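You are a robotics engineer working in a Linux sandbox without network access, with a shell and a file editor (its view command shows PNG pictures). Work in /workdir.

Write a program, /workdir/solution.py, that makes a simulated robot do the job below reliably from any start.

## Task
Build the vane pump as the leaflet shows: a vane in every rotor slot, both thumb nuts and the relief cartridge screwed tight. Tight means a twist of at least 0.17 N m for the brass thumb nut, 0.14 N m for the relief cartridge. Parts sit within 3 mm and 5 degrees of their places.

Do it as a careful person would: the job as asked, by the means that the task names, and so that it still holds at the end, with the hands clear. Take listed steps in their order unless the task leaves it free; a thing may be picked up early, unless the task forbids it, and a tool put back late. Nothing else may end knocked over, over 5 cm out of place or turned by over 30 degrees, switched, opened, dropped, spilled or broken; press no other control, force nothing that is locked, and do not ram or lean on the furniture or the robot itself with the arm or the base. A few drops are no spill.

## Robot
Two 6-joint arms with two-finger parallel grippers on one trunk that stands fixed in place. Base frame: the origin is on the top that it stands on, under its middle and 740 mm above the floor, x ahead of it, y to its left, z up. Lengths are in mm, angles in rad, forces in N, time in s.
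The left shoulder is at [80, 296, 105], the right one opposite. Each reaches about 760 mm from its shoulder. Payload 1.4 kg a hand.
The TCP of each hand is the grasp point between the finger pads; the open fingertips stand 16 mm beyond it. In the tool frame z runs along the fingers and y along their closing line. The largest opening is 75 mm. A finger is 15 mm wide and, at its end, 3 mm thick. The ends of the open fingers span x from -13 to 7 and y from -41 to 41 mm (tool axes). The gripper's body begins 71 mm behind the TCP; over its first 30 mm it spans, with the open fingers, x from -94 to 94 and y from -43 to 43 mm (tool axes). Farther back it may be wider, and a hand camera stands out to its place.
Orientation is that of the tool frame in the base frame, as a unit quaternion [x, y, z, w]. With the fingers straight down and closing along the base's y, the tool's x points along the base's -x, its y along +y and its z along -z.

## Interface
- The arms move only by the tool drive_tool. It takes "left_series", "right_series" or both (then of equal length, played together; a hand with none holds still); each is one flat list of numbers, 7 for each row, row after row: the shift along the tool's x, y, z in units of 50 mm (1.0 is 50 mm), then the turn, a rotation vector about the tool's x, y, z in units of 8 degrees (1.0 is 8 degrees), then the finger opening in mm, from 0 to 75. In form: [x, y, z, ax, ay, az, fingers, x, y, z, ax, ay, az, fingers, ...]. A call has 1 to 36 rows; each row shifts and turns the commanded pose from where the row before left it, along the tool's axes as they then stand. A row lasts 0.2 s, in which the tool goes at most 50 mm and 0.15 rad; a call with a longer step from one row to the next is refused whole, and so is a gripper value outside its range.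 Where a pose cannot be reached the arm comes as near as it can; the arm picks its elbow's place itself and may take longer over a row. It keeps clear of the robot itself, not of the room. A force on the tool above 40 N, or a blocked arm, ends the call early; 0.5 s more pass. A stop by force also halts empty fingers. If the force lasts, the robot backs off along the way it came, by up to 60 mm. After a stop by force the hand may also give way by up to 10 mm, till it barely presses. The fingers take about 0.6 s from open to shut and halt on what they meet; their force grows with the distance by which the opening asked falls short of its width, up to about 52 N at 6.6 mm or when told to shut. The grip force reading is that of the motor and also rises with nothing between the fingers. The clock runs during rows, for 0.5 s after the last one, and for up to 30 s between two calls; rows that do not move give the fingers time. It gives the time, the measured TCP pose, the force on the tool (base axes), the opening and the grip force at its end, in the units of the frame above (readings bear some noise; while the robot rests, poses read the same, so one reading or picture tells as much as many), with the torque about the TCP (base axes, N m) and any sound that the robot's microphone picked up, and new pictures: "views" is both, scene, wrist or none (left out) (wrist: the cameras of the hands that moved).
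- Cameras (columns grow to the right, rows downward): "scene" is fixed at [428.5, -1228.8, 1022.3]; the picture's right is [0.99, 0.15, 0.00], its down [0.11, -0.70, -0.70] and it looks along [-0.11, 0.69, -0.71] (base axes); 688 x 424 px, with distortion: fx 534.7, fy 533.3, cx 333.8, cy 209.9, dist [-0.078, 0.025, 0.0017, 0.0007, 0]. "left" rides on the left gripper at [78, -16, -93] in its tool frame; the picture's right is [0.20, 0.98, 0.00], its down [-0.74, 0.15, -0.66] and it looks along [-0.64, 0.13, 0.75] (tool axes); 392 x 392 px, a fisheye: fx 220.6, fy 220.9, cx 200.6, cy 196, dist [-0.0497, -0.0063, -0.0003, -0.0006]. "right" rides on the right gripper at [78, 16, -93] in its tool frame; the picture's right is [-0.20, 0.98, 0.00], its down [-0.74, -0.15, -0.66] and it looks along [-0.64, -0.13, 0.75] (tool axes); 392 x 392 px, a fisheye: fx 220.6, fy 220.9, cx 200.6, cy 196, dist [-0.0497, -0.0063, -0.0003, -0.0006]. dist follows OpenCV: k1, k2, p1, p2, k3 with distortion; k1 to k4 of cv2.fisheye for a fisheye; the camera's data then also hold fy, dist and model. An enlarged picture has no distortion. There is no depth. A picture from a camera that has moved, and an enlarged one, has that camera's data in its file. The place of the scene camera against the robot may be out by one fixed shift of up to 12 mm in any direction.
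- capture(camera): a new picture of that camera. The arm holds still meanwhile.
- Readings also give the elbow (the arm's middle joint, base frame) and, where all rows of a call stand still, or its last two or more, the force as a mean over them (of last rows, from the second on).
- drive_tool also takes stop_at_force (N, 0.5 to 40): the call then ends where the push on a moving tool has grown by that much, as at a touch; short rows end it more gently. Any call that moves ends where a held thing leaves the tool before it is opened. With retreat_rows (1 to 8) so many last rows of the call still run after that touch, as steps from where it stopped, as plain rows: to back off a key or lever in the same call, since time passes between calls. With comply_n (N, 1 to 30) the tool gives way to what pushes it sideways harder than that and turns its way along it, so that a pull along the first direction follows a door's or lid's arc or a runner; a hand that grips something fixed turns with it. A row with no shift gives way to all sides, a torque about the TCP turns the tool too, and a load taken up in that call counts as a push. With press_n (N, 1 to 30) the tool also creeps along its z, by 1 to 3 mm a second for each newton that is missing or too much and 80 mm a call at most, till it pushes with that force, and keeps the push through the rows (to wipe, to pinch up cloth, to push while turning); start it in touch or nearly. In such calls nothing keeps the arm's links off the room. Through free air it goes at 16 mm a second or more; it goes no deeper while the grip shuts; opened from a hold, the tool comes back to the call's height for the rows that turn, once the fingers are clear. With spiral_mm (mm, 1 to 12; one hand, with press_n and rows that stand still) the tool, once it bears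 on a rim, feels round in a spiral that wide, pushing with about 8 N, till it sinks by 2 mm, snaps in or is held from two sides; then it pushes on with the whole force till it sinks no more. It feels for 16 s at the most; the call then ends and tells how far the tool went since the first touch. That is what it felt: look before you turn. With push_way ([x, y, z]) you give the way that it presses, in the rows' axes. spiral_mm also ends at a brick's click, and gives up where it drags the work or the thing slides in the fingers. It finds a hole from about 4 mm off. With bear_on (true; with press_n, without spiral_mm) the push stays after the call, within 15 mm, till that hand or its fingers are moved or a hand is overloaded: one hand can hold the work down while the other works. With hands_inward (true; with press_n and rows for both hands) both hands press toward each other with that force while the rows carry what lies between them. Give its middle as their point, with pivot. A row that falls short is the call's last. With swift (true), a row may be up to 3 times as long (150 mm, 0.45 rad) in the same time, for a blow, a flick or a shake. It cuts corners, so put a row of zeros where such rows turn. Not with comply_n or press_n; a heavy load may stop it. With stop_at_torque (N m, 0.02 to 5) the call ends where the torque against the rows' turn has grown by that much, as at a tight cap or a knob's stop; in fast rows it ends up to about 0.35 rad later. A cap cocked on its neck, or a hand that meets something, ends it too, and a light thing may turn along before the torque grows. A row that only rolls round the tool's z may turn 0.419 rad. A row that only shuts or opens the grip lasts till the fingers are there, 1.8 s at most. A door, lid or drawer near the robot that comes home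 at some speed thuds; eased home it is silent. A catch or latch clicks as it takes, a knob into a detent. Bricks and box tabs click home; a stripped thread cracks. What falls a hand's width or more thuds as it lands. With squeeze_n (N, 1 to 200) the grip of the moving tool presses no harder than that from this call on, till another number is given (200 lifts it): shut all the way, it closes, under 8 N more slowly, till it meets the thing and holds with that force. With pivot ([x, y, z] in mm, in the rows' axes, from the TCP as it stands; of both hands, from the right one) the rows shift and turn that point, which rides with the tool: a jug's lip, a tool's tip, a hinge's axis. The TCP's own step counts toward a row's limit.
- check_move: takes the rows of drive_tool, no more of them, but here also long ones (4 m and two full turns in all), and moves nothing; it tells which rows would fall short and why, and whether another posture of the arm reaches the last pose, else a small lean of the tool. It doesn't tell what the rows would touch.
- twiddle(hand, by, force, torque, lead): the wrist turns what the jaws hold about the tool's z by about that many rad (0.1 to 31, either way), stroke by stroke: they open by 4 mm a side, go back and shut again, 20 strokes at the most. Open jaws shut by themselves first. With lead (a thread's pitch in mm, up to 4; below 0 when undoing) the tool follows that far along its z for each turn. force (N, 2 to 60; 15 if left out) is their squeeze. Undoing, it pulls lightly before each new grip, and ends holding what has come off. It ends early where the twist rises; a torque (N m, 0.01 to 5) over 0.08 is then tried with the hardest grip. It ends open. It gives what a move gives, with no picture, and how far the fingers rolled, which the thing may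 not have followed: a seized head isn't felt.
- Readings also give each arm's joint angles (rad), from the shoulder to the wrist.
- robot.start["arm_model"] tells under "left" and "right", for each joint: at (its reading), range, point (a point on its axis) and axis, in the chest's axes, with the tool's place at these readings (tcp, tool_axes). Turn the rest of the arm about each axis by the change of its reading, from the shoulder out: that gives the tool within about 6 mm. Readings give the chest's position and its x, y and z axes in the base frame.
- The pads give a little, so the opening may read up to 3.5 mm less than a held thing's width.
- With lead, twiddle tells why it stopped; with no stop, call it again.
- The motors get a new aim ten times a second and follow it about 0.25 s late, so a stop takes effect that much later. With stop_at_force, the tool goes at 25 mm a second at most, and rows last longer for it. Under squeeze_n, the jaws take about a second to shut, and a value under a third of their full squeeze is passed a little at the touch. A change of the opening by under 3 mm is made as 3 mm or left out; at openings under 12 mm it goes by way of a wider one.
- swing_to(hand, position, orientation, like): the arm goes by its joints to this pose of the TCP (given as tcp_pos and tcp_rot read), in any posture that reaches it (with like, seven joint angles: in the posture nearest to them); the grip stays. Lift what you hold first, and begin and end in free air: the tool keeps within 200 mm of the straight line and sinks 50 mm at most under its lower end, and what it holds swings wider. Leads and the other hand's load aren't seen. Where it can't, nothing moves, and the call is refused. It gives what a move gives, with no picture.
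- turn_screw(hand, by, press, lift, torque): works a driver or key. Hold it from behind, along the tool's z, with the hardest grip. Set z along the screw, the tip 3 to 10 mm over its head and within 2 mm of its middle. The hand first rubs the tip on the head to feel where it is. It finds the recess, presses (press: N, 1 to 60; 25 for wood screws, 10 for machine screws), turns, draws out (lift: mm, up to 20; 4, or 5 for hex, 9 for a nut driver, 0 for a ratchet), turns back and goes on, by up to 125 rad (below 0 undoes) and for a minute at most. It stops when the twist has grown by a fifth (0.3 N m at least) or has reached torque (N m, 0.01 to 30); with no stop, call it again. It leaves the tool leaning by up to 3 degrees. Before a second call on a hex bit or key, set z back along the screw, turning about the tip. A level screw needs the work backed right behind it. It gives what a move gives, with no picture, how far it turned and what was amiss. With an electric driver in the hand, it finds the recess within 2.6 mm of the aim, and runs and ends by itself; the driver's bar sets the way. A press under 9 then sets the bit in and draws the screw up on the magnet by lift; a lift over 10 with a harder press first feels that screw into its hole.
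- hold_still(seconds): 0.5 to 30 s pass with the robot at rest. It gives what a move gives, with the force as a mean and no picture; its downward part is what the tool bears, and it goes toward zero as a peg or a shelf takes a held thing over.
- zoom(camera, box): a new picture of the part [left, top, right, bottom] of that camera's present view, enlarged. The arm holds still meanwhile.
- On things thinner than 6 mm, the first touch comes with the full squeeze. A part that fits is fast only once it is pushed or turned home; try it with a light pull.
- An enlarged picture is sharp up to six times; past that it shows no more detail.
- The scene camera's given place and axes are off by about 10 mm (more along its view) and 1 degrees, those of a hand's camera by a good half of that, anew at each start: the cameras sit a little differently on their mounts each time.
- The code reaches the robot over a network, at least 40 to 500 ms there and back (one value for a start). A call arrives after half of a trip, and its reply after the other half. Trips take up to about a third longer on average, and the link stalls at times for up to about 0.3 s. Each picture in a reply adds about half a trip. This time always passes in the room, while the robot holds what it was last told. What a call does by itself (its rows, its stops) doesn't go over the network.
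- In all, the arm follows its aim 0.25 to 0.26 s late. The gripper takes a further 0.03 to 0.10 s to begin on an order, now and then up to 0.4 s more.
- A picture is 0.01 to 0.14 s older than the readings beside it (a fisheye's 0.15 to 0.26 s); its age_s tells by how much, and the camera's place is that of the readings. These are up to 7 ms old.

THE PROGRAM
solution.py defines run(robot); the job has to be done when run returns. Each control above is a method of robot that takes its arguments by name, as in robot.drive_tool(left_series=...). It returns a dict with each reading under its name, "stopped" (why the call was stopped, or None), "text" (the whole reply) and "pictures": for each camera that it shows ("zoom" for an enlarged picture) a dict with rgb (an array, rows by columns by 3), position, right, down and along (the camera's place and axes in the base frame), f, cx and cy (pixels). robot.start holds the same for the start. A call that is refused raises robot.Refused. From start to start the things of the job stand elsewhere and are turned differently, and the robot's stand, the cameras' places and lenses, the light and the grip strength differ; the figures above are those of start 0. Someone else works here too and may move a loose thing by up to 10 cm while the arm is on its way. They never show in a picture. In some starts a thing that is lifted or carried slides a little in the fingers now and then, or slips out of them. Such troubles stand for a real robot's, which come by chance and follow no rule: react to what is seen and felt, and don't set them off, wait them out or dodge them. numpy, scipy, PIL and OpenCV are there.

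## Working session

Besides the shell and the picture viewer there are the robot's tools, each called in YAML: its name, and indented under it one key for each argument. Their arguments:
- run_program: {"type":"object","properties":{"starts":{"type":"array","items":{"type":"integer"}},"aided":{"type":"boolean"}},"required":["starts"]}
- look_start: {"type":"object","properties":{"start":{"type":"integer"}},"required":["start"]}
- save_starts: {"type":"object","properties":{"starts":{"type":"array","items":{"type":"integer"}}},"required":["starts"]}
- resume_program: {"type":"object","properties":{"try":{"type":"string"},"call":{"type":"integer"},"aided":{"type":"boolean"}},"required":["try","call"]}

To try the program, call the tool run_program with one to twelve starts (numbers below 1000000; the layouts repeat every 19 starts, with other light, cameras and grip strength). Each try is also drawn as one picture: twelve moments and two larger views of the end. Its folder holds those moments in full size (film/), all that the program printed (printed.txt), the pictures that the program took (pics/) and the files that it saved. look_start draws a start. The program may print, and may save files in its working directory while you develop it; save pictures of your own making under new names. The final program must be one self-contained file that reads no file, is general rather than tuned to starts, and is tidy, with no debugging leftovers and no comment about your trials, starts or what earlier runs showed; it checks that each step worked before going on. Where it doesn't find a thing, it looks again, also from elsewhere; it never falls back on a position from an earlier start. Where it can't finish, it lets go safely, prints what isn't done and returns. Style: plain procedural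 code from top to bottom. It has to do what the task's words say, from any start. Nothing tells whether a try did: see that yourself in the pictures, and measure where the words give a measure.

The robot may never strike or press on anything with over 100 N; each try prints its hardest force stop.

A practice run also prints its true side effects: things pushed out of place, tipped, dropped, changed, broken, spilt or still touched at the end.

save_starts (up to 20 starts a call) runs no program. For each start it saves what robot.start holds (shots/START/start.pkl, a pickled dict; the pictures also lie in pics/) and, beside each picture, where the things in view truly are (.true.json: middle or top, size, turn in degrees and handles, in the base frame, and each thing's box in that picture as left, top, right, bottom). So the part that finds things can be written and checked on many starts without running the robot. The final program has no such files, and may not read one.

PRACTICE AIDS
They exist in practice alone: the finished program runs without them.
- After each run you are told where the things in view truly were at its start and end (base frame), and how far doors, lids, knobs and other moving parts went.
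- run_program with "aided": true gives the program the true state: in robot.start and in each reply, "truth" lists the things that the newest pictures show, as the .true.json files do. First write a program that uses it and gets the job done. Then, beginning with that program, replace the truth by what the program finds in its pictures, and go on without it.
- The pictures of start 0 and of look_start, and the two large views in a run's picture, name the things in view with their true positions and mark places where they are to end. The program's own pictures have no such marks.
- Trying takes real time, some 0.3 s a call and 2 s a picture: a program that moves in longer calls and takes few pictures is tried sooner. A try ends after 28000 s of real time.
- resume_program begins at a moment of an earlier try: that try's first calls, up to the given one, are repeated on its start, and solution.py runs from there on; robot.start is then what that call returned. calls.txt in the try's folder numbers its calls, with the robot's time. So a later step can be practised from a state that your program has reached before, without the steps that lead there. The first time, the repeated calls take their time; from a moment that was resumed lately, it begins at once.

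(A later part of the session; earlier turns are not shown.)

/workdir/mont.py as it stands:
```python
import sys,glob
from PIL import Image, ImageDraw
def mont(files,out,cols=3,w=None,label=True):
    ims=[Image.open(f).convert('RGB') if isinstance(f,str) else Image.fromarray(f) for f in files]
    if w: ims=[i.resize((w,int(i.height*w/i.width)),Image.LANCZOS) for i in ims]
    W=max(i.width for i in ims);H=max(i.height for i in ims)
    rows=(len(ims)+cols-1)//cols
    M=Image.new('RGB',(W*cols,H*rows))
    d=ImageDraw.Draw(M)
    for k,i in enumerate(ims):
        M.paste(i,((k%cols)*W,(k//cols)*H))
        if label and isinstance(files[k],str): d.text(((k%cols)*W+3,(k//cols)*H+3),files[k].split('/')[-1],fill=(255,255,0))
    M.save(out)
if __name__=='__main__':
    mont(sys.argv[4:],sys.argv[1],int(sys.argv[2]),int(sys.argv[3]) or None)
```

```bash
cd /workdir; cat src/e_plan.py src/f_look.py
```

```text
# ---------------------------------------------------------------- keeping clear of things
# An arm is taken as a set of balls (x, y, z, radius), and all else as convex solids whose faces
# look along BEARINGS.

BEARINGS = np.vstack([np.c_[circle(cos(a), n), np.full(n, sin(a))]
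                      for a, n in ((0, 16), (29.2 * DEG, 8), (60 * DEG, 4), (PI / 2, 1))])
LEVERS = np.array([450, 450, 350, 260, 200, 110])  # how far a rad of each joint moves the hand
MARGIN = 14.
CLUTTER = 30.  # loose things stay below this height


def bounds(points, yaw=0., grow=0.):
    normals = BEARINGS @ rot_z(yaw)[:3, :3].T
    return np.c_[normals, -(points @ normals.T).max(0) - grow]


def level_bounds(z):
    return np.tile([0, 0, 1, -z], (len(BEARINGS), 1))


def balls_between(a, b, radius, n):
    return np.c_[np.linspace(a, b, n), np.full(n, radius)]


def moved_balls(T, balls):
    return np.c_[moved(T, balls[:, :3]), balls[:, 3]]


def ball_gap(a, b):
    return (norm(a[:, None, :3] - b[:, :3], axis=2) - a[:, 3:] - b[:, 3]).min()


def link_balls(frames):
    """Balls for the base and upper arm (the first seven), the forearm and the wrist."""
    base, shoulder, elbow, pitch, yaw = (F[:3, 3] for F in frames[:5])
    return np.vstack([[*base[:2], 85, 50], balls_between(shoulder, elbow, 46, 6), balls_between(elbow, pitch, 52, 6),
                      balls_between(pitch, yaw, 45, 2)])


def hand_balls(arm, opening, load=None):
    """Balls for the hand at this opening and for the points of its load, in the tool frame."""
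    rows = [[x, y, -83, 24] for x in (-76, -54, -32, -10) for y in (-30, 0, 30)]
    rows += [[-44, 0, -122, 38], [-44, 0, -152, 38], [20, 0, -112, 20], [50, 0, -108, 22], [*arm.mount[:3, 3], 26]]
    for z in (14.8, 11, 6, 0, -7, -14, -22, -32, -44, -57):
        front, pad, outer, back = (np.interp(-z, -FINGER[:, 0], column) for column in FINGER.T[1:])
        for s in np.linspace(0, 1, int((front - back) / (4.5 + (16 - z) / 8)) + 2):
            r = max(1.2, (outer - pad) / 2 * (1 - 0.7 * s))
            x = front - r / 2 + s * (back - front + r)
            rows += [[x, side * (opening / 2 + pad + r), z, r] for side in (-1, 1)]
    return np.vstack([rows] + ([] if load is None else [np.c_[load, np.zeros(len(load))]]))


def box_grid(shape):
    """Points that fill the box round a shape."""
    corners = corners_of(shape)
    ticks = [np.linspace(a, b, int((b - a) / 13) + 2) for a, b in zip(corners.min(0), corners.max(0))]
    return np.array(list(product(*ticks)))


def room_for(arm, opening=None, but=(), floor=CLUTTER):
    """What the arm has to keep clear of, apart from the things in but."""
    mast = np.vstack([np.c_[circle(r, x=x), np.full(24, z)] for x, z, r in ((0, 70, 48), (-60, 700, 30), (-300, 700, 30))])
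    solids = [level_bounds(floor), bounds(mast)]
    solids += [bounds(np.c_[rectangle(90, 210, *a.base[:2]), np.full(4, 22)]) for a in world.arms]
    for thing in world.things:
        if thing.T is not None and not any(thing is other for other in [*but] + [a.held for a in world.arms]):
            solids += [bounds(moved(thing.T, corners), yaw_of(thing.T), thing.doubt) for corners in thing.kind.blocks]
    other = world.arms[arm is world.arms[0]]
    frames = link_poses(other, true_joints(other))
    load = None if arm.held is None else moved(arm.held.in_hand, box_grid(arm.held.kind.shape))
    return Record(planes=np.vstack(solids).astype(np.float32).T,
                  hand=hand_balls(arm, arm.width if opening is None else opening, load),
                  other=np.r_[link_balls(frames), moved_balls(frames[6], hand_balls(other, other.width)[:17]),
                              [[*moved(frames[6], (-15, y, -20)), 42] for y in (-30, 30)]])


def gaps(arm, q, room):
    """How far the arm at q is from each solid of the room, from the other arm and from itself."""
    frames = link_poses(arm, q)
    links, hand = link_balls(frames), moved_balls(frames[6], room.hand)
    balls = np.r_[links[2:], hand].astype(np.float32)
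    depth = (balls[:, :3] @ room.planes[:3] + room.planes[3]).reshape(len(balls), -1, len(BEARINGS)).max(2)
    return np.r_[(depth - balls[:, 3:]).min(0), ball_gap(balls, room.other) - 15, ball_gap(hand, links[:6])]


def distance(a, b):
    return norm((a - b) * LEVERS)


def way_is_free(arm, a, b, room, ends):
    """Whether the straight way between joint angles keeps the margin, or gains it near the ends."""
    n = int(distance(a, b) / 14) + 2
    for k in sorted(range(n), key=lambda k: -(k & -k)):
        q = a + (b - a) * k / (n - 1)
        need = np.min([gap - 1.5 + 0.15 * distance(q, end) for end, gap in ends], axis=0).clip(None, MARGIN)
        if (gaps(arm, q, room) < need).any():
            return False
    return True


def raised(arm, q, height):
    """The joint angles that lift the tool so much higher, leaning it outward where they must."""
    T = shift(0, 0, height) @ tool_pose(arm, q)
    outward = rot_z(q[0])
    for lean in np.arange(0, 0.9, 0.05):
        U = shift(*T[:3, 3]) @ outward @ rot_y(-lean) @ outward.T @ shift(*-T[:3, 3]) @ T
        up = joints_for(arm, U)
        if slack(arm, up) > 0:
            return up
    return q


def tucked(swing, roll=0.):
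    return np.array([swing, -0.42, 1.82, 1.42, 0, roll])


def route(arm, goal, start=None):
    """Joint angles by way of which the arm gets to the goal, or None."""
    start = true_joints(arm) if start is None else start
    room = room_for(arm)
    ends = [(q, gaps(arm, q, room)) for q in (start, goal)]
    stops = [[q, *(raised(arm, q, h) for h in (25, 55, 100)), tucked(q[0], q[5]), tucked(q[0])] for q in (start, goal)]
    lift = max(tool_pose(arm, q)[2, 3] for q in (start, goal))
    for q, own in zip((start, goal), stops):
        own += [raised(arm, q, lift + h - tool_pose(arm, q)[2, 3]) for h in (0, 25)]
    chance = np.random.default_rng(0)
    known = {}

    def free(a, b):
        key = a.tobytes() + b.tobytes()
        if key not in known:
            known[key] = way_is_free(arm, a, b, room, ends)
        return known[key]

    for _ in range(4):
        ways = [[start, a, b, goal] for a, b in product(*stops)]
        for way in sorted(ways, key=lambda way: sum(map(distance, way, way[1:]))):
            if free(*way[:2]) and free(*way[2:]) and free(*way[1:3]):
                return [b for a, b in zip(way, way[1:]) if distance(a, b) > 0.5]
        for own in stops:
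            guesses = [own[chance.integers(len(own))] + chance.normal(0, [0.3, 0.3, 0.3, 0.3, 0.15, 0.6]) for _ in range(10)]
            own += [q for q in guesses if slack(arm, q) > 0]
    return None


# ---------------------------------------------------------------- moving
# The joints trail their command by their friction, so the command is put ahead by that much.

class Trouble(Exception):
    """A step did not work."""


def load_droop(arm, q):
    """How far the weight of the held thing pulls the joints from their command."""
    if arm.held is None:
        return 0
    frames = link_poses(arm, q)
    return joint_torques(frames, frames[6][:3, 3], -arm.held.kind.weight * UP, 5) / STIFFNESS


def follow(arm, path, grip=None, **options):
    """Moves through a list of true joint angles, a row for each."""
    aims, last = [], true_joints(arm)
    for q in path:
        arm.heading = np.where(abs(q - last) > 3e-4, np.sign(q - last), arm.heading)
        lead = arm.bias + arm.heading * (arm.friction + BACKLASH)
        aims.append(q - joint_errors(arm, q) - load_droop(arm, q) + lead)
        last = q
    return send(arm, aims, grip, **options)


def travel(arm, goal, grip=None):
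    """Moves through free air to the true joint angles goal, and learns how the joints trail."""
    way = route(arm, goal)
    if way is None:
        raise Trouble('the %s arm finds no free way' % arm.name)
    path, last_leg = [true_joints(arm)], np.zeros(6)
    for q in way:
        last_leg = q - path[-1]
        n = int(max(distance(path[-1], q) / 42, abs(last_leg).max() / 0.12)) + 2
        path += [path[-1] + last_leg * sin(PI / 2 * (k + 1) / (n + 1)) ** 2 / sin(PI / 2 * n / (n + 1)) ** 2
                 for k in range(n)]
    if follow(arm, path[1:] + [goal], grip)['stopped']:
        raise Trouble('the %s arm was stopped on its way' % arm.name)
    short = (goal - true_joints(arm)).clip(-0.012, 0.012) * (abs(last_leg) > 0.04)
    arm.bias = arm.bias + 0.12 * short
    arm.friction = (arm.friction + 0.06 * short * arm.heading).clip(0.6 * FRICTION, 1.5 * FRICTION)


def line(arm, T, step=10., grip=None, start=None, **options):
    """Moves the tool straight to T, by so many mm a row."""
    start = hand_pose(arm) if start is None else start
    d = twist(inv(start) @ T)
    n = int(max(norm(d[:3]), 80 * norm(d[3:])) / step) + 1
    path = [joints_for(arm, blend(start, T, k / n)) for k in range(1, n + 1)]
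    if np.isnan(path).any():
        raise Trouble('a place is beyond the reach of the %s arm' % arm.name)
    return follow(arm, path + path[-1:], grip, **options)


def nudge(arm, step, boost=0., rows=2):
    """Moves some joints by small true angles and leaves the others slack."""
    heading = np.sign(step)
    arm.heading = np.where(heading, heading, arm.heading)
    lead = heading * (arm.friction * (1 + boost) + BACKLASH) - arm.play * abs(heading)
    rest = arm.read + arm.bias - load_droop(arm, arm.read)
    return send(arm, [rest + lead + step * min(k + 1, rows - 1) / (rows - 1) for k in range(rows)])


JOINT_SETS = [np.flatnonzero(used) for used in product((0, 1), repeat=6) if 0 < sum(used) < 6]


def settle(arm, goal, point, tolerance, tries=8):
    """Nudges the joints till a point of the tool is where it would be at the true angles goal.

    tolerance is how far it may be off sideways and in height (mm), in tilt and in turn (rad).
    Returns the miss that is left, in tolerances.
    """
    frames = link_poses(arm, goal)
    axes = np.array([F[:3, k] for F, k in zip(frames, AXES)])
    levers = moved(frames[6], point) - [F[:3, 3] for F in frames[:6]]
    J = np.r_[np.cross(axes, levers).T, axes.T] / np.repeat(tolerance, (2, 1, 2, 1))[:, None]
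    boost = np.zeros(6)
    for _ in range(tries):
        before = true_joints(arm)
        miss = J @ (goal - before)
        if norm(miss) < 1:
            break
        plans = [(joints, np.linalg.lstsq(J[:, joints], miss, rcond=None)[0]) for joints in JOINT_SETS]
        joints, angles = min(plans, key=lambda p: norm(J[:, p[0]] @ p[1] - miss) ** 2 + norm(J[:, p[0]] * 0.0012) ** 2
                             + (p[1] @ p[1]) * 300)
        step = np.zeros(6)
        step[joints] = angles
        nudge(arm, step, boost * (np.sign(step) == arm.heading))
        boost = np.where((true_joints(arm) - before) * step < 0.3 * step ** 2, boost + 0.2, 0)
    return norm(J @ (goal - true_joints(arm)))


def set_grip(arm, opening):
    return send(arm, [arm.aim], opening)


# ---------------------------------------------------------------- taking pictures

def lens_pixels(lens, rays):
    """Where rays (x / z, y / z) fall in a camera's own, distorted picture."""
    K = np.array([[lens['f'], 0, lens['cx']], [0, lens['fy'], lens['cy']], [0, 0, 1]])
    rays = np.array(rays, float).reshape(1, -1, 2)
    if lens['model'] == 'fisheye':
        return cv2.fisheye.distortPoints(rays, K, np.array(lens['dist'], float))[0]
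    points = np.c_[rays[0], np.ones(rays.shape[1])]
    return cv2.projectPoints(points, np.zeros(3), np.zeros(3), K, np.array(lens['dist'], float))[0][:, 0]


def lens_rays(lens, pixels):
    K = np.array([[lens['f'], 0, lens['cx']], [0, lens['fy'], lens['cy']], [0, 0, 1]])
    undistort = cv2.fisheye.undistortPoints if lens['model'] == 'fisheye' else cv2.undistortPoints
    return undistort(np.array(pixels, float).reshape(1, -1, 2), K, np.array(lens['dist'], float)).reshape(-1, 2)


def enlarge(name, lens, camera, points):
    """An enlarged picture of just that part of a camera's view in which the points lie."""
    d = moved(inv(camera), points)
    rays = (d[:, :2] / np.maximum(d[:, 2:], 1)).clip(-1.9, 1.9)
    middle, half = (rays.min(0) + rays.max(0)) / 2, np.maximum(np.ptp(rays, axis=0) / 2, 0.05)
    if lens['model'] == 'fisheye':
        half = half.max()
    wanted = np.r_[middle - half, middle + half]
    last = np.array(lens['rgb'].shape[1::-1]) - 1.
    box = lens_pixels(lens, wanted).ravel()
    for _ in range(40):
        box = np.r_[box[:2].clip(0, last - 20), box[2:].clip(20, last)]
        got = lens_rays(lens, box[[[0, 1], [2, 1], [2, 3], [0, 3]]])
        box = box + 0.6 * lens['f'] * (np.arctan(wanted) - np.arctan(np.r_[got.min(0), got.max(0)]))
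    low = box[:2].clip(0, last - 20)
    box = np.r_[low, box[2:].clip(low + 20, last)]
    reply = world.robot.zoom(camera=name, box=[float(x) for x in box])
    return make_view(reply['pictures']['zoom'], camera)


def look(arm, points, hand=None):
    """A picture of the points by the hand's camera; hand is the tool's pose in the points' frame."""
    return enlarge(arm.name, arm.lens, (hand_pose(arm) if hand is None else hand) @ arm.mount, points)


def box_points(T, size):
    return moved(T, np.array(list(product((-0.5, 0.5), repeat=3))) * size)


def calibrate_mount(arm):
    """Finds where the hand's camera truly sits from the outlines of the fingers at two openings."""
    sights = []
    for opening in (25, 75):
        send(arm, [arm.aim] * 3, grip=opening)
        fingers = fingers_shape(arm.width)
        for y in (0,) if opening < 50 else (-42, 42):
            view = look(arm, box_points(shift(0, y, -5), (10, 55, 60)), np.eye(4))
            sights.append((view, fingers, ()))
    spread = (8, 5, 8, 0.006, 0.006, 0.006)
    along = arm.mount[:3, 2]
    fits = [fit(sights, shift(*(depth * along)), spread, (30, 20, 14, 10, 7, 5, 3, 2, 1.3, 0.9), np.eye(4))
            for depth in (0, 10, -10)]
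    best = max(fits, key=lambda f: f.score)
    if best.score > 0.4:
        arm.mount = inv(best.T) @ arm.mount


# ---------------------------------------------------------------- learning the arms' errors
# world.belief holds the pump's x, y and yaw, then nine errors for each arm. Each sight of the pump,
# or of a thing that stands level on the table, corrects it.

ERROR_SPREAD = [0.025] * 6 + [0.0015, 0.003, 0.005]
MODEL_NOISE = np.diag([0.5, 0.5, 0.5, 0.003, 0.003, 0.003]) ** 2


def pump_pose(belief=None):
    x, y, yaw = (world.belief if belief is None else belief)[:3]
    return shift(x, y) @ rot_z(yaw)


def levelled(T, z=0.):
    return shift(*T[:2, 3], z) @ rot_z(yaw_of(T))


def learn(arm, found, expected, rows=range(6)):
    """Corrects the belief by a fit made from the arm's present pose; expected(belief, T) is where the thing is."""
    in_hand, rows = inv(hand_pose(arm)) @ found.T, list(rows)

    def miss(belief):
        T = hand_pose(arm, belief) @ in_hand
        return twist(inv(expected(belief, T)) @ T)[rows]

    belief, P = world.belief, world.belief_cov
    noise = (4 * found.cov + MODEL_NOISE)[np.ix_(rows, rows)]
    for _ in range(3):
        now = miss(belief)
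        H = np.array([(miss(belief + 1e-5 * e) - now) / 1e-5 for e in np.eye(len(belief))]).T
        surprise = now + H @ (world.belief - belief)
        weight = inv(H @ P @ H.T + noise)
        belief = world.belief - P @ H.T @ weight @ surprise
    if surprise @ weight @ surprise > 12 * len(rows):
        return False
    world.belief, world.belief_cov = belief, P - P @ H.T @ weight @ H @ P
    found.T = hand_pose(arm) @ in_hand
    return True


# ---------------------------------------------------------------- looking at things

def new_thing(kind, T, doubt):
    """doubt is how far (mm) the thing may be from T."""
    thing = Record(kind=kind, T=T, doubt=doubt, rest=T[2, 3], in_hand=None, fitted=False)
    world.things.append(thing)
    return thing


def screens_for(arm, thing=None):
    """The shapes that may hide the thing from the hand's camera."""
    hand = hand_pose(arm)
    if arm.held is not None:
        arm.held.T = hand @ arm.held.in_hand
    others = [other for other in world.things if other is not thing and other.T is not None and other.kind is not COVER
              and other.doubt < 12]
    return [placed(hand, fingers_shape(arm.width))] + [placed(t.T, unmarked(t.kind.shape)) for t in others]


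def points_of(thing, grow=0.):
    corners = corners_of(thing.kind.shape)
    return moved(thing.T, np.vstack([corners + grow * way for way in np.r_[np.eye(3), -np.eye(3)]]))


def view_joints(arm, point, away, lean=0., side=0., roll=0.):
    """The joint angles from which the camera sees the point from so far away, if they are free."""
    bearing = np.arctan2(*(point - arm.base)[1::-1])
    in_tool = arm.mount[:3, 3] + away * unit(np.array([-0.5, 0.1 * arm.side, 0.86]))
    T = shift(*point) @ rot_z(bearing) @ rot_y(-lean) @ rot_x(side) @ rot_z(roll) @ DOWN @ shift(*-in_tool)
    q = joints_for(arm, T)
    if slack(arm, q) < 0.01 or gaps(arm, q, room_for(arm)).min() < MARGIN:
        return None
    tall = [placed(t.T, unmarked(t.kind.shape)) for t in world.things
            if t.kind is LEAFLET or t.kind is PUMP and norm(point[:2] - t.T[:2, 3]) > 60]
    return None if hidden((T @ arm.mount)[:3, 3], np.array([point]), joined(*tall).solids)[0] else q


def go_to_view(arm, point, away, side=0., rolls=(0, 0.8, -0.8, 1.6, -1.6)):
    """Brings the camera to about so far from the point, as upright as it can. Tells whether it could."""
    for farther, lean, roll in product((1, 1.2, 1.5, 1.9, 2.4), (0, 0.15, 0.3, 0.5, 0.7), rolls):
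        q = view_joints(arm, point, away * farther, lean, side, roll)
        if q is not None and route(arm, q) is not None:
            travel(arm, q)
            return True
    return False


def best_fit(sights, starts, spread, widths=(5, 3, 2, 1.3, 0.9, 0.7)):
    return max((fit(sights, T, spread, widths) for T in starts), key=lambda found: found.score)


def sight_pump(arm, view=None):
    """Measures where the pump is against the hand, and learns from it."""
    pump = world.pump
    view = view or look(arm, points_of(pump, 3 + min(pump.doubt + arm.doubt, 25)))
    screens = screens_for(arm, pump)
    sights, T = [(view, PUMP.shape, screens)], pump_pose()
    found = fit(sights, T, (4, 4, 4, 0.03, 0.03, 0.03), (8, 5, 3, 2, 1.3, 0.9, 0.7))
    if found.score < 0.33 or arm.doubt > 3:
        starts = [U for z in (0, -arm.doubt / 3, arm.doubt / 3)
                  for _, U in search(view, PUMP.shape, shift(0, 0, z) @ T, 15 + pump.doubt + arm.doubt,
                                     np.arange(-3, 4) * 2.5 * DEG, 1.5, screens, 1)]
        found = best_fit(sights, starts + [found.T], (10, 10, 15, 0.06, 0.06, 0.06), (14, 10, 7, 5, 3, 2, 1.3, 0.9, 0.7))
    note('pump', arm, view, found, T)
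    if found.score < 0.25 or not learn(arm, found, lambda belief, T: pump_pose(belief)):
        return None
    pump.T, pump.doubt, arm.doubt = pump_pose(), 0., arm.doubt / 3
    return found.T


def sight_thing(arm, thing, radius=10., turn=0.1):
    """Measures a thing that stands level on the table or in its holder. Tells whether it is there."""
    kind, T = thing.kind, levelled(thing.T, thing.rest)
    view = look(arm, points_of(thing, radius))
    screens = screens_for(arm, thing)
    grain = max(0.3, 1.5 * norm(view.T[:3, 3] - T[:3, 3]) / view.f)
    turn_step = 2 * grain / norm(corners_of(kind.shape)[:, :2], axis=1).max()
    turns = np.arange(-int(min(turn, kind.period / 2) / turn_step), int(min(turn, kind.period / 2) / turn_step) + 1) * turn_step
    starts = [U for _, U in search(view, kind.shape, T, radius, turns, grain, screens)]
    found = best_fit([(view, kind.shape, screens)], starts, (3, 3, 2.5, 0.012, 0.012, 0.1), (7, 5, 3, 2, 1.3, 0.9, 0.7))
    note(kind.name, arm, view, found, thing.T)
    if found.score < 0.22:
        return False
    learn(arm, found, lambda belief, T: levelled(T, thing.rest), (2, 3, 4))
    thing.T, thing.doubt = found.T, 0.
    return True


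def sight_held(arm):
    """Measures how the held thing sits in the fingers. Tells whether it is there."""
    thing, pads = arm.held, hand_pose(arm) @ shift(0, 0, 12)
    thing.T = hand_pose(arm) @ thing.in_hand
    view = look(arm, points_of(thing, 5))
    sights = [(view, placed(inv(pads) @ thing.T, thing.kind.shape), [placed(hand_pose(arm), fingers_shape(arm.width))])]
    spread = (1.5, 0.5, 1.5, 0.015, 0.06, 0.03)
    found = best_fit(sights, [pads @ shift(x, 0, z) for x, z in ((0, 0), (1.5, 1.5), (-1.5, -1.5))], spread, (10, 7, 5, 3, 2, 1.3, 0.9, 0.7))
    T = found.T @ inv(pads) @ thing.T
    note('held ' + thing.kind.name, arm, view, Record(T=T, score=found.score, length=found.length), thing.T)
    if found.score < 0.15:
        return False
    thing.T, thing.in_hand = T, inv(hand_pose(arm)) @ T
    return True


def calibrate_arm(arm):
    """Looks at the pump from several sides."""
    middle = moved(world.pump.T, (20, 0, 40))
    seen = 0
    for away, side, roll in ((300, 0, 0), (260, 0, 1.1), (250, 0.2, -1.1), (240, -0.2, 0.3), (235, 0, 1.9), (235, 0, -1.9)):
        q = next((q for lean in (0, 0.15, 0.3, 0.5, 0.7) for far in (1, 1.3)
                  if (q := view_joints(arm, middle, away * far, lean, side, roll)) is not None), None)
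        if q is not None and route(arm, q) is not None:
            travel(arm, q)
            seen += sight_pump(arm) is not None
    return seen


def note(*_):
    pass
```

```bash
cd /workdir; cat src/g_find.py src/h_hand.py solution.py dev/run.py dev/dv.py
```

```text
# ---------------------------------------------------------------- finding things

def blobs(mask, least):
    """The area and middle of each patch of the mask, largest first."""
    _, _, stats, middles = cv2.connectedComponentsWithStats(mask.astype(np.uint8))
    return [(stats[k, 4], middles[k]) for k in np.argsort(-stats[:, 4]) if k and stats[k, 4] > least]


def pumps_in(view, screens):
    """Fits the pump to each blue patch that lies before the robot."""
    centre, grain = np.array([350., 0.]), 4.
    rgb, real = top_view(view, centre, 400, 30, grain)
    r, g, b = np.moveaxis(rgb.astype(float), 2, 0)
    blue = cv2.morphologyEx((real & (b > 1.6 * r + 6) & (b > g)).astype(np.uint8), cv2.MORPH_CLOSE, np.ones((3, 3)))
    places = [centre + middle * grain - 400 for area, middle in blobs(blue, 60) if area < 2500]
    return [best_fit([(view, PUMP.shape, screens)],
                     [T for _, T in search(view, PUMP.shape, shift(*p), 60, np.arange(48) * 7.5 * DEG, 2.5, screens)],
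                     (20, 20, 15, 0.04, 0.04, 0.1), (5, 3, 2, 1.3, 0.9)) for p in places[:4]]


def leaflet_in(view, screens, T, radius):
    starts = [U for x in (-radius, radius) for _, U in
              search(view, LEAFLET.shape, T @ shift(x / 2), radius, np.arange(-7, 8) * 3 * DEG, 4., screens)]
    return best_fit([(view, LEAFLET.shape, screens)], starts, (20, 20, 10, 0.02, 0.02, 0.1), (6, 4, 3, 2, 1.5))


def wide_view(arm):
    camera = hand_pose(arm) @ arm.mount
    return look(arm, moved(camera, np.c_[rectangle(190, 190), np.full(4, 100)]))


def scene_view(points):
    return enlarge('scene', world.scene, camera_pose(world.scene), points)


def find_pump_and_leaflet():
    """Looks over the bench with all three cameras, with the arms drawn in."""
    for ahead in (0, 250, -250):
        sights = []
        for arm in world.arms:
            travel(arm, tucked(np.arctan2(ahead - arm.base[1], 320)))
        for arm in world.arms:
            sights.append((wide_view(arm), screens_for(arm)))
        sights.append((scene_view(box_points(shift(450, ahead, 130), (500, 700, 260))), []))
        pumps = [found for view, screens in sights for found in pumps_in(view, screens) if found.length > 250]
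        pump = max(pumps, key=lambda found: found.score, default=None)
        if pump is None or pump.score < 0.26:
            continue
        leaflets = [leaflet_in(view, screens, levelled(pump.T) @ shift(0, 210), 80) for view, screens in sights]
        note('first', sights, pumps, leaflets)
        leaflet = max(leaflets, key=lambda found: found.score * min(found.length / 800, 1))
        if leaflet.score > 0.2:
            world.belief[:3] = *pump.T[:2, 3], yaw_of(pump.T)
            world.pump = new_thing(PUMP, pump_pose(), 30.)
            world.leaflet = new_thing(LEAFLET, levelled(leaflet.T), 40.)
            return
    raise Trouble('the pump and its leaflet were not found')


def prepare(robot):
    world.robot, world.things, world.scene = robot, [], robot.start['pictures']['scene']
    world.belief = np.r_[np.zeros(3), np.tile(np.r_[np.zeros(8), 0.01], 2)]
    world.belief_cov = np.diag(np.r_[40, 40, 0.1, ERROR_SPREAD, ERROR_SPREAD] ** 2)
    world.arms = [new_arm('left', 1, robot.start), new_arm('right', -1, robot.start)]
    take_reading(robot.start)
    for arm in world.arms:
        travel(arm, raised(arm, true_joints(arm), 25))
        travel(arm, tucked(arm.read[0]))
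        calibrate_mount(arm)


# ---------------------------------------------------------------- taking hold and letting go
# A grasp is the tool's pose in the frame of the thing.

HOVER = 45.


def opening_for(kind, spare):
    return min(75., max(13., kind.width + 2 * spare))


def grasps_of(kind, tilts):
    """Grasps, each with a price for being tilted or off the thing's middle line."""
    for turn, tilt in product(kind.turns, tilts):
        G = shift(0, 0, kind.tip + 5.7 * abs(sin(tilt))) @ rot_z(turn) @ DOWN @ rot_y(tilt) @ shift(0, 0, -16)
        yield G, 4 * abs(tilt) + 0.3 * (tilt != 0) + (abs(wrap(turn, PI)) if kind.period == PI else 0)


def strain(arm, poses):
    """A price for the postures that these tool poses call for; None if one is out of reach."""
    price = 0
    for T in poses:
        q = joints_for(arm, T)
        spare = slack(arm, q)
        if spare < 0.012:
            return None
        price = max(price, 0.1 * abs(q[5]) + 3 * max(0, 0.06 - spare) + max(0, 0.7 - q[2]))
    return price


def is_clear(arm, poses, room, least):
    """Whether the arm clears the table at these tool poses, and all else by least."""
    for T in poses:
        gap = gaps(arm, joints_for(arm, T), room)
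        if gap[0] < 0.3 or gap[1:].min() < least:
            return False
    return True


def pick_poses(T):
    return [T, T @ shift(0, 0, -15), T @ shift(0, 0, -HOVER), shift(0, 0, 12) @ T]


def plan_carry(arm, thing, seats, rise, tilts=(0,)):
    """The best grasp by which the arm can take the thing and lower it from rise onto one of seats."""
    options = []
    for G, price in grasps_of(thing.kind, tilts):
        take = strain(arm, pick_poses(thing.T @ G))
        for seat in seats if take is not None else ():
            put = strain(arm, [seat @ G, shift(0, 0, rise) @ seat @ G])
            if put is not None:
                options.append((price + take + put, G, seat))
    holders = [t for t in world.things if t.kind is HOLDER and thing.kind is VANE]
    at_pick = room_for(arm, opening_for(thing.kind, 7), [thing] + holders, 0)
    at_seat = room_for(arm, opening_for(thing.kind, 4), [thing], 0)
    for _, G, seat in sorted(options, key=lambda option: option[0]):
        lowered = [shift(0, 0, h) @ seat @ G for h in np.linspace(thing.kind.drop, rise, 4)]
        if is_clear(arm, pick_poses(thing.T @ G), at_pick, 3) and is_clear(arm, lowered, at_seat, 0.5):
            return G, seat
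    return None


def pick(arm, thing, G):
    """Takes the thing by the grasp G and lifts it. Tells whether it was where it was thought to be."""
    kind = thing.kind
    travel(arm, joints_for(arm, thing.T @ G @ shift(0, 0, -HOVER)), opening_for(kind, 7))
    if not sight_thing(arm, thing, 8 + thing.doubt):
        return False
    T = thing.T @ G
    line(arm, T @ shift(0, 0, -22), 12)
    line(arm, shift(0, 0, 1.5) @ T, 7, start=T @ shift(0, 0, -22))
    if not sight_thing(arm, thing, 4, 0.04):
        return False
    T = thing.T @ G
    miss = settle(arm, joints_for(arm, T), (0, 0, 14), (1.3, 0.9, 0.025, 0.025))
    set_grip(arm, 0)
    in_hand = inv(hand_pose(arm)) @ thing.T
    note('picked', kind.name, 'miss %.1f' % miss, twist(in_hand @ G), 'width', arm.width, world.reply[arm.name + '_gripper_force'])
    thing.in_hand = shift(0, -in_hand[1, 3]) @ in_hand
    arm.held = thing
    line(arm, shift(0, 0, 14) @ T, 5)
    line(arm, shift(0, 0, 8) @ T @ shift(0, 0, -HOVER), 15)
    return True


def let_go(arm, rise):
    """Opens the fingers a little and draws them up and away."""
    thing = arm.held
    thing.T = hand_pose(arm) @ thing.in_hand
    arm.held = None
    send(arm, [arm.read + arm.bias])
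    set_grip(arm, opening_for(thing.kind, 4))
    line(arm, tool_pose(arm, raised(arm, true_joints(arm), rise)), 8)


def height_over(arm, seat):
    return (hand_pose(arm) @ arm.held.in_hand)[2, 3] - seat[2, 3]


def dip(arm, depth):
    """Lowers the tool by the shoulder alone, which leaves it in line."""
    reach = norm((hand_pose(arm) - shift(*arm.base))[:2, 3]) - 20
    return nudge(arm, np.array([0, depth / reach, 0, 0, 0, 0]), rows=4)


def line_up(arm, seat, height, gap, tolerance):
    """Brings the held thing to where a dip by gap leaves it so high over its seat."""
    T = shift(0, 0, height) @ seat @ inv(arm.held.in_hand)
    q = joints_for(arm, T)
    q[1] -= gap / (norm(T[:2, 3] - arm.base[:2]) - 20)
    if distance(q, true_joints(arm)) > 9:
        line(arm, tool_pose(arm, q), 5)
    return settle(arm, q, arm.held.in_hand[:3, 3], tolerance)


def insert(arm, place, entry, depth, tolerance):
    """Lowers the held thing from above entry to depth over the seat that place() measures."""
    for attempt in range(4):
        seat = place()
        for _ in range(2):
            miss = line_up(arm, seat, entry, 4, tolerance)
            before, seat = seat, place()
            note('lined', 'miss %.1f' % miss, twist(inv(seat) @ hand_pose(arm) @ arm.held.in_hand), 'moved', twist(inv(before) @ seat))
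            if norm((seat - before)[:2, 3]) < tolerance[0]:
                break
        dip(arm, height_over(arm, seat) - entry + 6)
        note('dipped', twist(inv(seat) @ hand_pose(arm) @ arm.held.in_hand), 'entry', entry, world.reply[arm.name + '_contact_force'])
        if height_over(arm, seat) < entry - 2.5:
            tool = inv(arm.held.in_hand)
            line(arm, shift(0, 0, depth) @ seat @ tool, 5, start=shift(0, 0, height_over(arm, seat)) @ seat @ tool)
            note('lowered', twist(inv(seat) @ hand_pose(arm) @ arm.held.in_hand), 'depth', depth, world.reply[arm.name + '_contact_force'])
            return True
        line(arm, shift(0, 0, entry + 8) @ seat @ inv(arm.held.in_hand), 5)
        sight_held(arm)
    return False
exec(open('/workdir/dev/run.py').read())
def from_truth():
    names={'plate':PLATE,'rotor':ROTOR,'cam ring':RING,'pump vane':VANE,'vane holder':HOLDER,'cover':COVER,'nut':NUT}
    for t in start_things(START):
        for key,kind in names.items():
            if key in t['name']: new_thing(kind,truthT(t),12)
def part(kind): return [t for t in world.things if t.kind is kind and not t.fitted]
def pump_seat(arm,S):
    def place():
        T=sight_pump(arm)
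        return (pump_pose() if T is None else T)@S
    return place
def fit_part(arm,thing,seats,entry,tol,depth=-1.5):
    plan=plan_carry(arm,thing,[pump_pose()@S for S in seats],entry+12,np.array([0,10,-10,20,-20,30,-30,38,-38])*DEG)
    if plan is None: log('no plan',thing.kind.name);return False
    G,seat=plan;S=inv(pump_pose())@seat
    log('plan',thing.kind.name,'tilt',180-tilt_of(G)/DEG,joints_for(arm,thing.T@G),joints_for(arm,seat@G))
    if not pick(arm,thing,G): log('pick failed');return False
    sight_held(arm)
    travel(arm,joints_for(arm,shift(0,0,entry+12)@pump_pose()@S@inv(thing.in_hand)))
    sight_held(arm)
    ok=insert(arm,pump_seat(arm,S),entry,depth,tol)
    log('inserted',ok)
    if not ok: return False
    let_go(arm,25+entry/2);thing.fitted=True;thing.T=pump_pose()@S;thing.rest=S[2,3]
    sight_thing(arm,thing,5)
    log('seated',dt(pump_pose()@S,thing.T))
    return True
def body(robot):
    prepare(robot)
    find_pump_and_leaflet()
    arm=min(world.arms,key=lambda a:norm(a.base-world.pump.T[:3,3]))
    log('calibrated',calibrate_arm(arm),world.belief[:3],world.belief[arm.slots]*1000)
    world.leaflet.doubt=15
    from_truth()
    if not fit_part(arm,part(PLATE)[0],[shift(0,0,BODY_TOP)@rot_z(a) for a in (0,PI)],STUD_TOP-BODY_TOP,(.6,1.8,.02,.014)): return
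    rotor=part(ROTOR)[0];y0=yaw_of(rotor.T)
    if not fit_part(arm,rotor,[shift(0,0,PLATE_TOP)@rot_z(a*PI/2) for a in range(4)],SHAFT_TOP-PLATE_TOP,(.6,1.8,.02,.025)): return
    if not fit_part(arm,part(RING)[0],[shift(0,0,PLATE_TOP)@rot_z(a) for a in (0,PI)],STUD_TOP-PLATE_TOP,(.6,1.8,.02,.014)): return
    for k,vane in enumerate(part(VANE)[:3]):
        if not fit_part(arm,vane,[rot_z(k*PI/4)@shift(15.5,0,PLATE_TOP)@rot_z(a) for a in (0,PI)],24,(.6,1.8,.02,.03),11): return
    travel(arm,tucked(arm.read[0]))
run=guarded(body)
# shared by development programs
import sys,os,glob,pickle,time,json,traceback
for _f in sorted(glob.glob('/workdir/src/*.py')): exec(compile(open(_f).read(),_f,'exec'),globals())
np.set_printoptions(precision=2,suppress=True,linewidth=220)
START=int(os.getcwd().split('start')[-1].split('_')[0]) if 'start' in os.getcwd() else -1
_log=open('log.txt','w') if START>=0 else sys.stdout
def log(*a): print('%6.1f'%getattr(world,'reply',{}).get('clock',0),*a,file=_log,flush=True)
KEEP=[];REC=[];NV=[0]
def pack(view): return dict(rgb=cv2.imencode('.png',view.rgb)[1],T=view.T,f=view.f,centre=view.centre)
def keep(tag,view,arm,**kw):
    NV[0]+=1
    with open('keep.pkl','ab') as f:
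        pickle.dump(dict(tag=tag,n=NV[0],view=pack(view),h=arm.name,hand=hand_pose(arm),read=arm.read,play=arm.play,mount=arm.mount,width=arm.width,belief=world.belief,
          things=[(t.kind.name,t.T,t.doubt) for t in world.things],truth=world.reply.get('truth'),clock=world.reply['clock'],**kw),f)
def dump(**kw): pickle.dump(dict(rec=REC,**kw),open('data.pkl','wb'))
def truthT(t): return pose([t['centre'][0],t['centre'][1],t['foot_top_z'][0]],(0,0,t['yaw']*DEG))
def dt(A,B): return twist(inv(A)@B)*[1,1,1,57.3,57.3,57.3]
def note(tag,*a):
    if tag=='first':
        sights,pumps,leaflets=a
        log('pumps',[('%.2f'%p.score,int(p.length),p.T[:3,3].round(),round(yaw_of(p.T)/DEG)) for p in pumps])
        log('leafs',[('%.2f'%p.score,int(p.length),p.T[:3,3].round(),round(yaw_of(p.T)/DEG)) for p in leaflets])
        for (v,_),arm in zip(sights,world.arms+world.arms): keep('first',v,arm)
    elif len(a)==4 and hasattr(a[1],'rgb'):
        arm,view,found,T=a
        keep(tag,view,arm,T=found.T,T0=T,score=found.score)
        log('#%d'%NV[0],tag,arm.name[0],'f%d'%view.f,'score %.2f'%found.score,'len %d'%found.length,dt(T,found.T))
    else: log(tag,*a)
_send=send
def send(arm,aims,grip=None,**o):
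    r0,a0=arm.read,arm.aim
    r=_send(arm,aims,grip,**o)
    REC.append(dict(h=arm.name,a0=a0,aims=np.array(aims),r0=r0,r1=arm.read,heading=arm.heading,clock=r['clock'],o=o,F=r[arm.name+'_contact_force'],held=arm.held is not None))
    if r['stopped']: log('STOPPED',r['stopped'])
    return r
def start_things(n):
    out={}
    for f in glob.glob(f'/workdir/shots/{n%19}/pics/*.true.json'):
        for t in json.load(open(f))['things']: out[(t['name'],tuple(t.get('centre',t.get('top',[]))))]=t
    return list(out.values())
def guarded(body):
    def run(robot):
        try: body(robot)
        except Exception: log(traceback.format_exc());print(traceback.format_exc()[-700:])
        log('cpu',time.process_time());dump()
    return run
# development helpers: loads the source modules into one namespace
import sys,glob,pickle,time
sys.path.insert(0,'/workdir')
for _f in sorted(glob.glob('/workdir/src/*.py')): exec(compile(open(_f).read(),_f,'exec'),globals())
from mont import mont
from scipy.spatial.transform import Rotation as Rot
np.set_printoptions(precision=2,suppress=True,linewidth=200)
def cam0(c):
    T=np.eye(4);T[:3,:3]=Rot.from_matrix(np.c_[c['right'],c['down'],c['along']]).as_matrix();T[:3,3]=c['position'];return T
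def rd(r,h):
    T=np.eye(4);T[:3,:3]=Rot.from_quat(r[h+'_tcp_rot']).as_matrix();T[:3,3]=r[h+'_tcp_pos'];return T
def V(s): return make_view(s['pic'],cam0(s['pic']))
def draw(view,items,screens=(),up=2,crop=None):
    im=cv2.resize(view.rgb,None,fx=up,fy=up,interpolation=cv2.INTER_CUBIC)
    for k,(shape,T) in enumerate(items):
        rows=seen_edges(view.T[:3,3],shape,T,screens)
        for u in project(view,moved(T,rows[:,:3])):
            u=(u+0.5)*up-0.5
            if 0<=u[0]<im.shape[1]-1 and 0<=u[1]<im.shape[0]-1:
                im[int(u[1]):int(u[1])+2,int(u[0]):int(u[0])+2]=[(255,0,255),(255,255,0),(0,255,255)][k%3]
    return im
def rect(view,T,half,z,grain):
    v=Record(rgb=view.rgb,T=inv(T)@view.T,f=view.f,centre=view.centre)
    return top_view(v,np.zeros(2),half,z,grain)[0]
def load(n): return pickle.load(open(f'/workdir/runs/{n}/data.pkl','rb'))
def truthT(t):
    return pose([t['centre'][0],t['centre'][1],t['foot_top_z'][0]],(0,0,t['yaw']*DEG))

def fitdims(build,P,free,obs,spread=(5,5,8,.1,.1,.1),widths=(3,2,1.5,1.2,1,.8,.7,.7,.6,.6),sig=1.0,verbose=True):
    """obs: list of Record(views,T,screens,[arg],[spread],[anchor]); build(P,arg)->shape"""
    P=dict(P);P0=dict(P);n=len(free)
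    for w in widths:
        cache={}
        def shapes(arg):
            if arg not in cache:
                s=build(P,arg);ds=[]
                for k in free:
                    Q=dict(P);Q[k]+=1e-3;e=build(Q,arg).edges
                    ds.append((cKDTree(np.c_[e[:,:3],abs(unit(e[:,3:6]))]),e))
                cache[arg]=(s,ds)
            return cache[arg]
        data=[]
        for o in obs:
            terms=[]
            for v in o.views:
                s,ds=shapes(getattr(v,'arg',getattr(o,'arg',None)))
                rows=seen_edges(v.T[:3,3],s,o.T,o.screens)
                rows=rows[in_picture(v,project(v,moved(o.T,rows[:,:3])))]
                if not len(rows): continue
                p=pair_edges(v,rows,o.T,3*w+1)
                K=[]
                for tree,e in ds:
                    dist,j=tree.query(np.c_[rows[:,:3],abs(unit(rows[:,3:6]))])
                    K.append(((e[j,:3]-rows[:,:3])*p.J[:,:3]).sum(1)/1e-3*(dist<0.05))
                p.K=np.array(K).reshape(n,len(rows)).T;terms.append(p)
            data.append(terms)
        dP=np.zeros(n);steps=[np.zeros(6) for o in obs]
        for _ in range(8):
            A=np.eye(n)/sig**2;b=-np.array([P[k]-P0[k] for k in free])/sig**2;keep=[]
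            for o,terms,x in zip(obs,data,steps):
                pr=np.diag(1/np.array(getattr(o,'spread',spread),float)**2)
                H=pr.copy();B=np.zeros((6,n));g=np.zeros(6);fo=0;L=1e-6
                if hasattr(o,'anchor'): g=g-pr@twist(inv(o.anchor)@o.T)
                for p in terms:
                    J,K=p.J,p.K;mv=J@x+K@dP;wt=pair_weights(p,mv,w)/w**2/5
                    fo+=pair_weights(p,mv,.6).sum();L+=p.length.sum()
                    W=np.bincount(p.row,wt,len(J));y=np.bincount(p.row,wt*p.offset,len(J))
                    H+=(J.T*W)@J;B+=(J.T*W)@K;g+=J.T@y;A+=(K.T*W)@K;b+=K.T@y
                o.score=fo/L;Hi=inv(H)
                A-=B.T@Hi@B;b-=B.T@Hi@g;keep.append((Hi,B,g))
            dP=np.linalg.solve(A,b);steps=[Hi@(g-B@dP) for Hi,B,g in keep]
        for k,x in zip(free,dP): P[k]+=x
        for o,x in zip(obs,steps): o.T=o.T@pose(x[:3],x[3:])
    if verbose: print('score %.3f'%np.mean([o.score for o in obs]),' '.join('%s=%.2f(%.2f)'%(k,P[k],s) for k,s in zip(free,np.sqrt(np.diag(inv(A))))))
    return P
def cloud(obs,z,box,grain,fold=False):
    """edge points of all views, back-projected on the level z of the shape; box=(x0,x1,y0,y1)"""
    W=int((box[1]-box[0])/grain);H=int((box[3]-box[2])/grain);acc=np.zeros((H,W),np.float32)
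    for o in obs:
        for v in o.views:
            e=picture_edges(v);C=inv(o.T)@v.T
            d=np.c_[(e.uv-v.centre)/v.f,np.ones(len(e.uv))]@C[:3,:3].T
            p=C[:2,3]+d[:,:2]*(z-C[2,3])/d[:,2:]
            if fold: p=abs(p)
            i=((p[:,0]-box[0])/grain).astype(int);j=((box[3]-p[:,1])/grain).astype(int)
            k=(i>=0)&(i<W)&(j>=0)&(j<H);np.add.at(acc,(j[k],i[k]),e.clear[k])
    acc=cv2.GaussianBlur(acc,(0,0),1.0);g=255-(np.clip(acc/np.percentile(acc,99.7),0,1)**.7*255).astype(np.uint8)
    im=np.dstack([g]*3).copy()
    for x in range(int(np.ceil(box[0])),int(box[1])+1):
        i=min(int((x-box[0])/grain),W-1)
        if x%5==0: im[::3,i]=(255,0,0);cv2.putText(im,str(x),(i+2,12),0,.4,(0,0,255))
        else: im[::12,i]=(0,160,255)
    for y in range(int(np.ceil(box[2])),int(box[3])+1):
        j=min(int((box[3]-y)/grain),H-1)
        if y%5==0: im[j,::3]=(255,0,0);cv2.putText(im,str(y),(2,j-2),0,.4,(0,0,255))
        else: im[j,::12]=(0,160,255)
    return im
import json
def startview(n,cam='scene',scale=1.0):
    st=pickle.load(open(f'/workdir/shots/{n}/start.pkl','rb'));c=st['pictures'][cam]
    K=np.array([[c['f'],0,c['cx']],[0,c['fy'],c['cy']],[0,0,1]]);H,W=c['rgb'].shape[:2]
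    f=c['f']*scale*(1 if cam=='scene' else .7);N=np.array([[f,0,W*scale/2],[0,f,H*scale/2],[0,0,1]]);sz=(int(W*scale),int(H*scale))
    m=(cv2.initUndistortRectifyMap if cam=='scene' else cv2.fisheye.initUndistortRectifyMap)(K,np.array(c['dist'],float),np.eye(3),N,sz,cv2.CV_32FC1)
    return make_view(dict(rgb=cv2.remap(c['rgb'],*m,cv2.INTER_CUBIC),f=f,cx=N[0,2],cy=N[1,2]),cam0(c))
def things(n):
    out={}
    for f in glob.glob(f'/workdir/shots/{n}/pics/*.true.json'):
        for t in json.load(open(f))['things']: out[(t['name'],tuple(t.get('centre',t.get('top',[]))))]=t
    return list(out.values())
def kept(run):
    out=[]
    with open(glob.glob(f'/workdir/runs/{run}/keep.pkl')[0] if '/' not in run else run+'/keep.pkl','rb') as f:
        while True:
            try: d=pickle.load(f)
            except EOFError: break
            v=d['view'];d['view']=Record(rgb=cv2.imdecode(v['rgb'],1),T=v['T'],f=v['f'],centre=v['centre'],edges=None);out.append(Record(**d))
    return out
KINDS={k.name:k for k in (PUMP,LEAFLET,HOLDER,PLATE,ROTOR,RING,VANE,COVER,NUT,CARTRIDGE)}
def dt(A,B): return twist(inv(A)@B)*[1,1,1,57.3,57.3,57.3]
```

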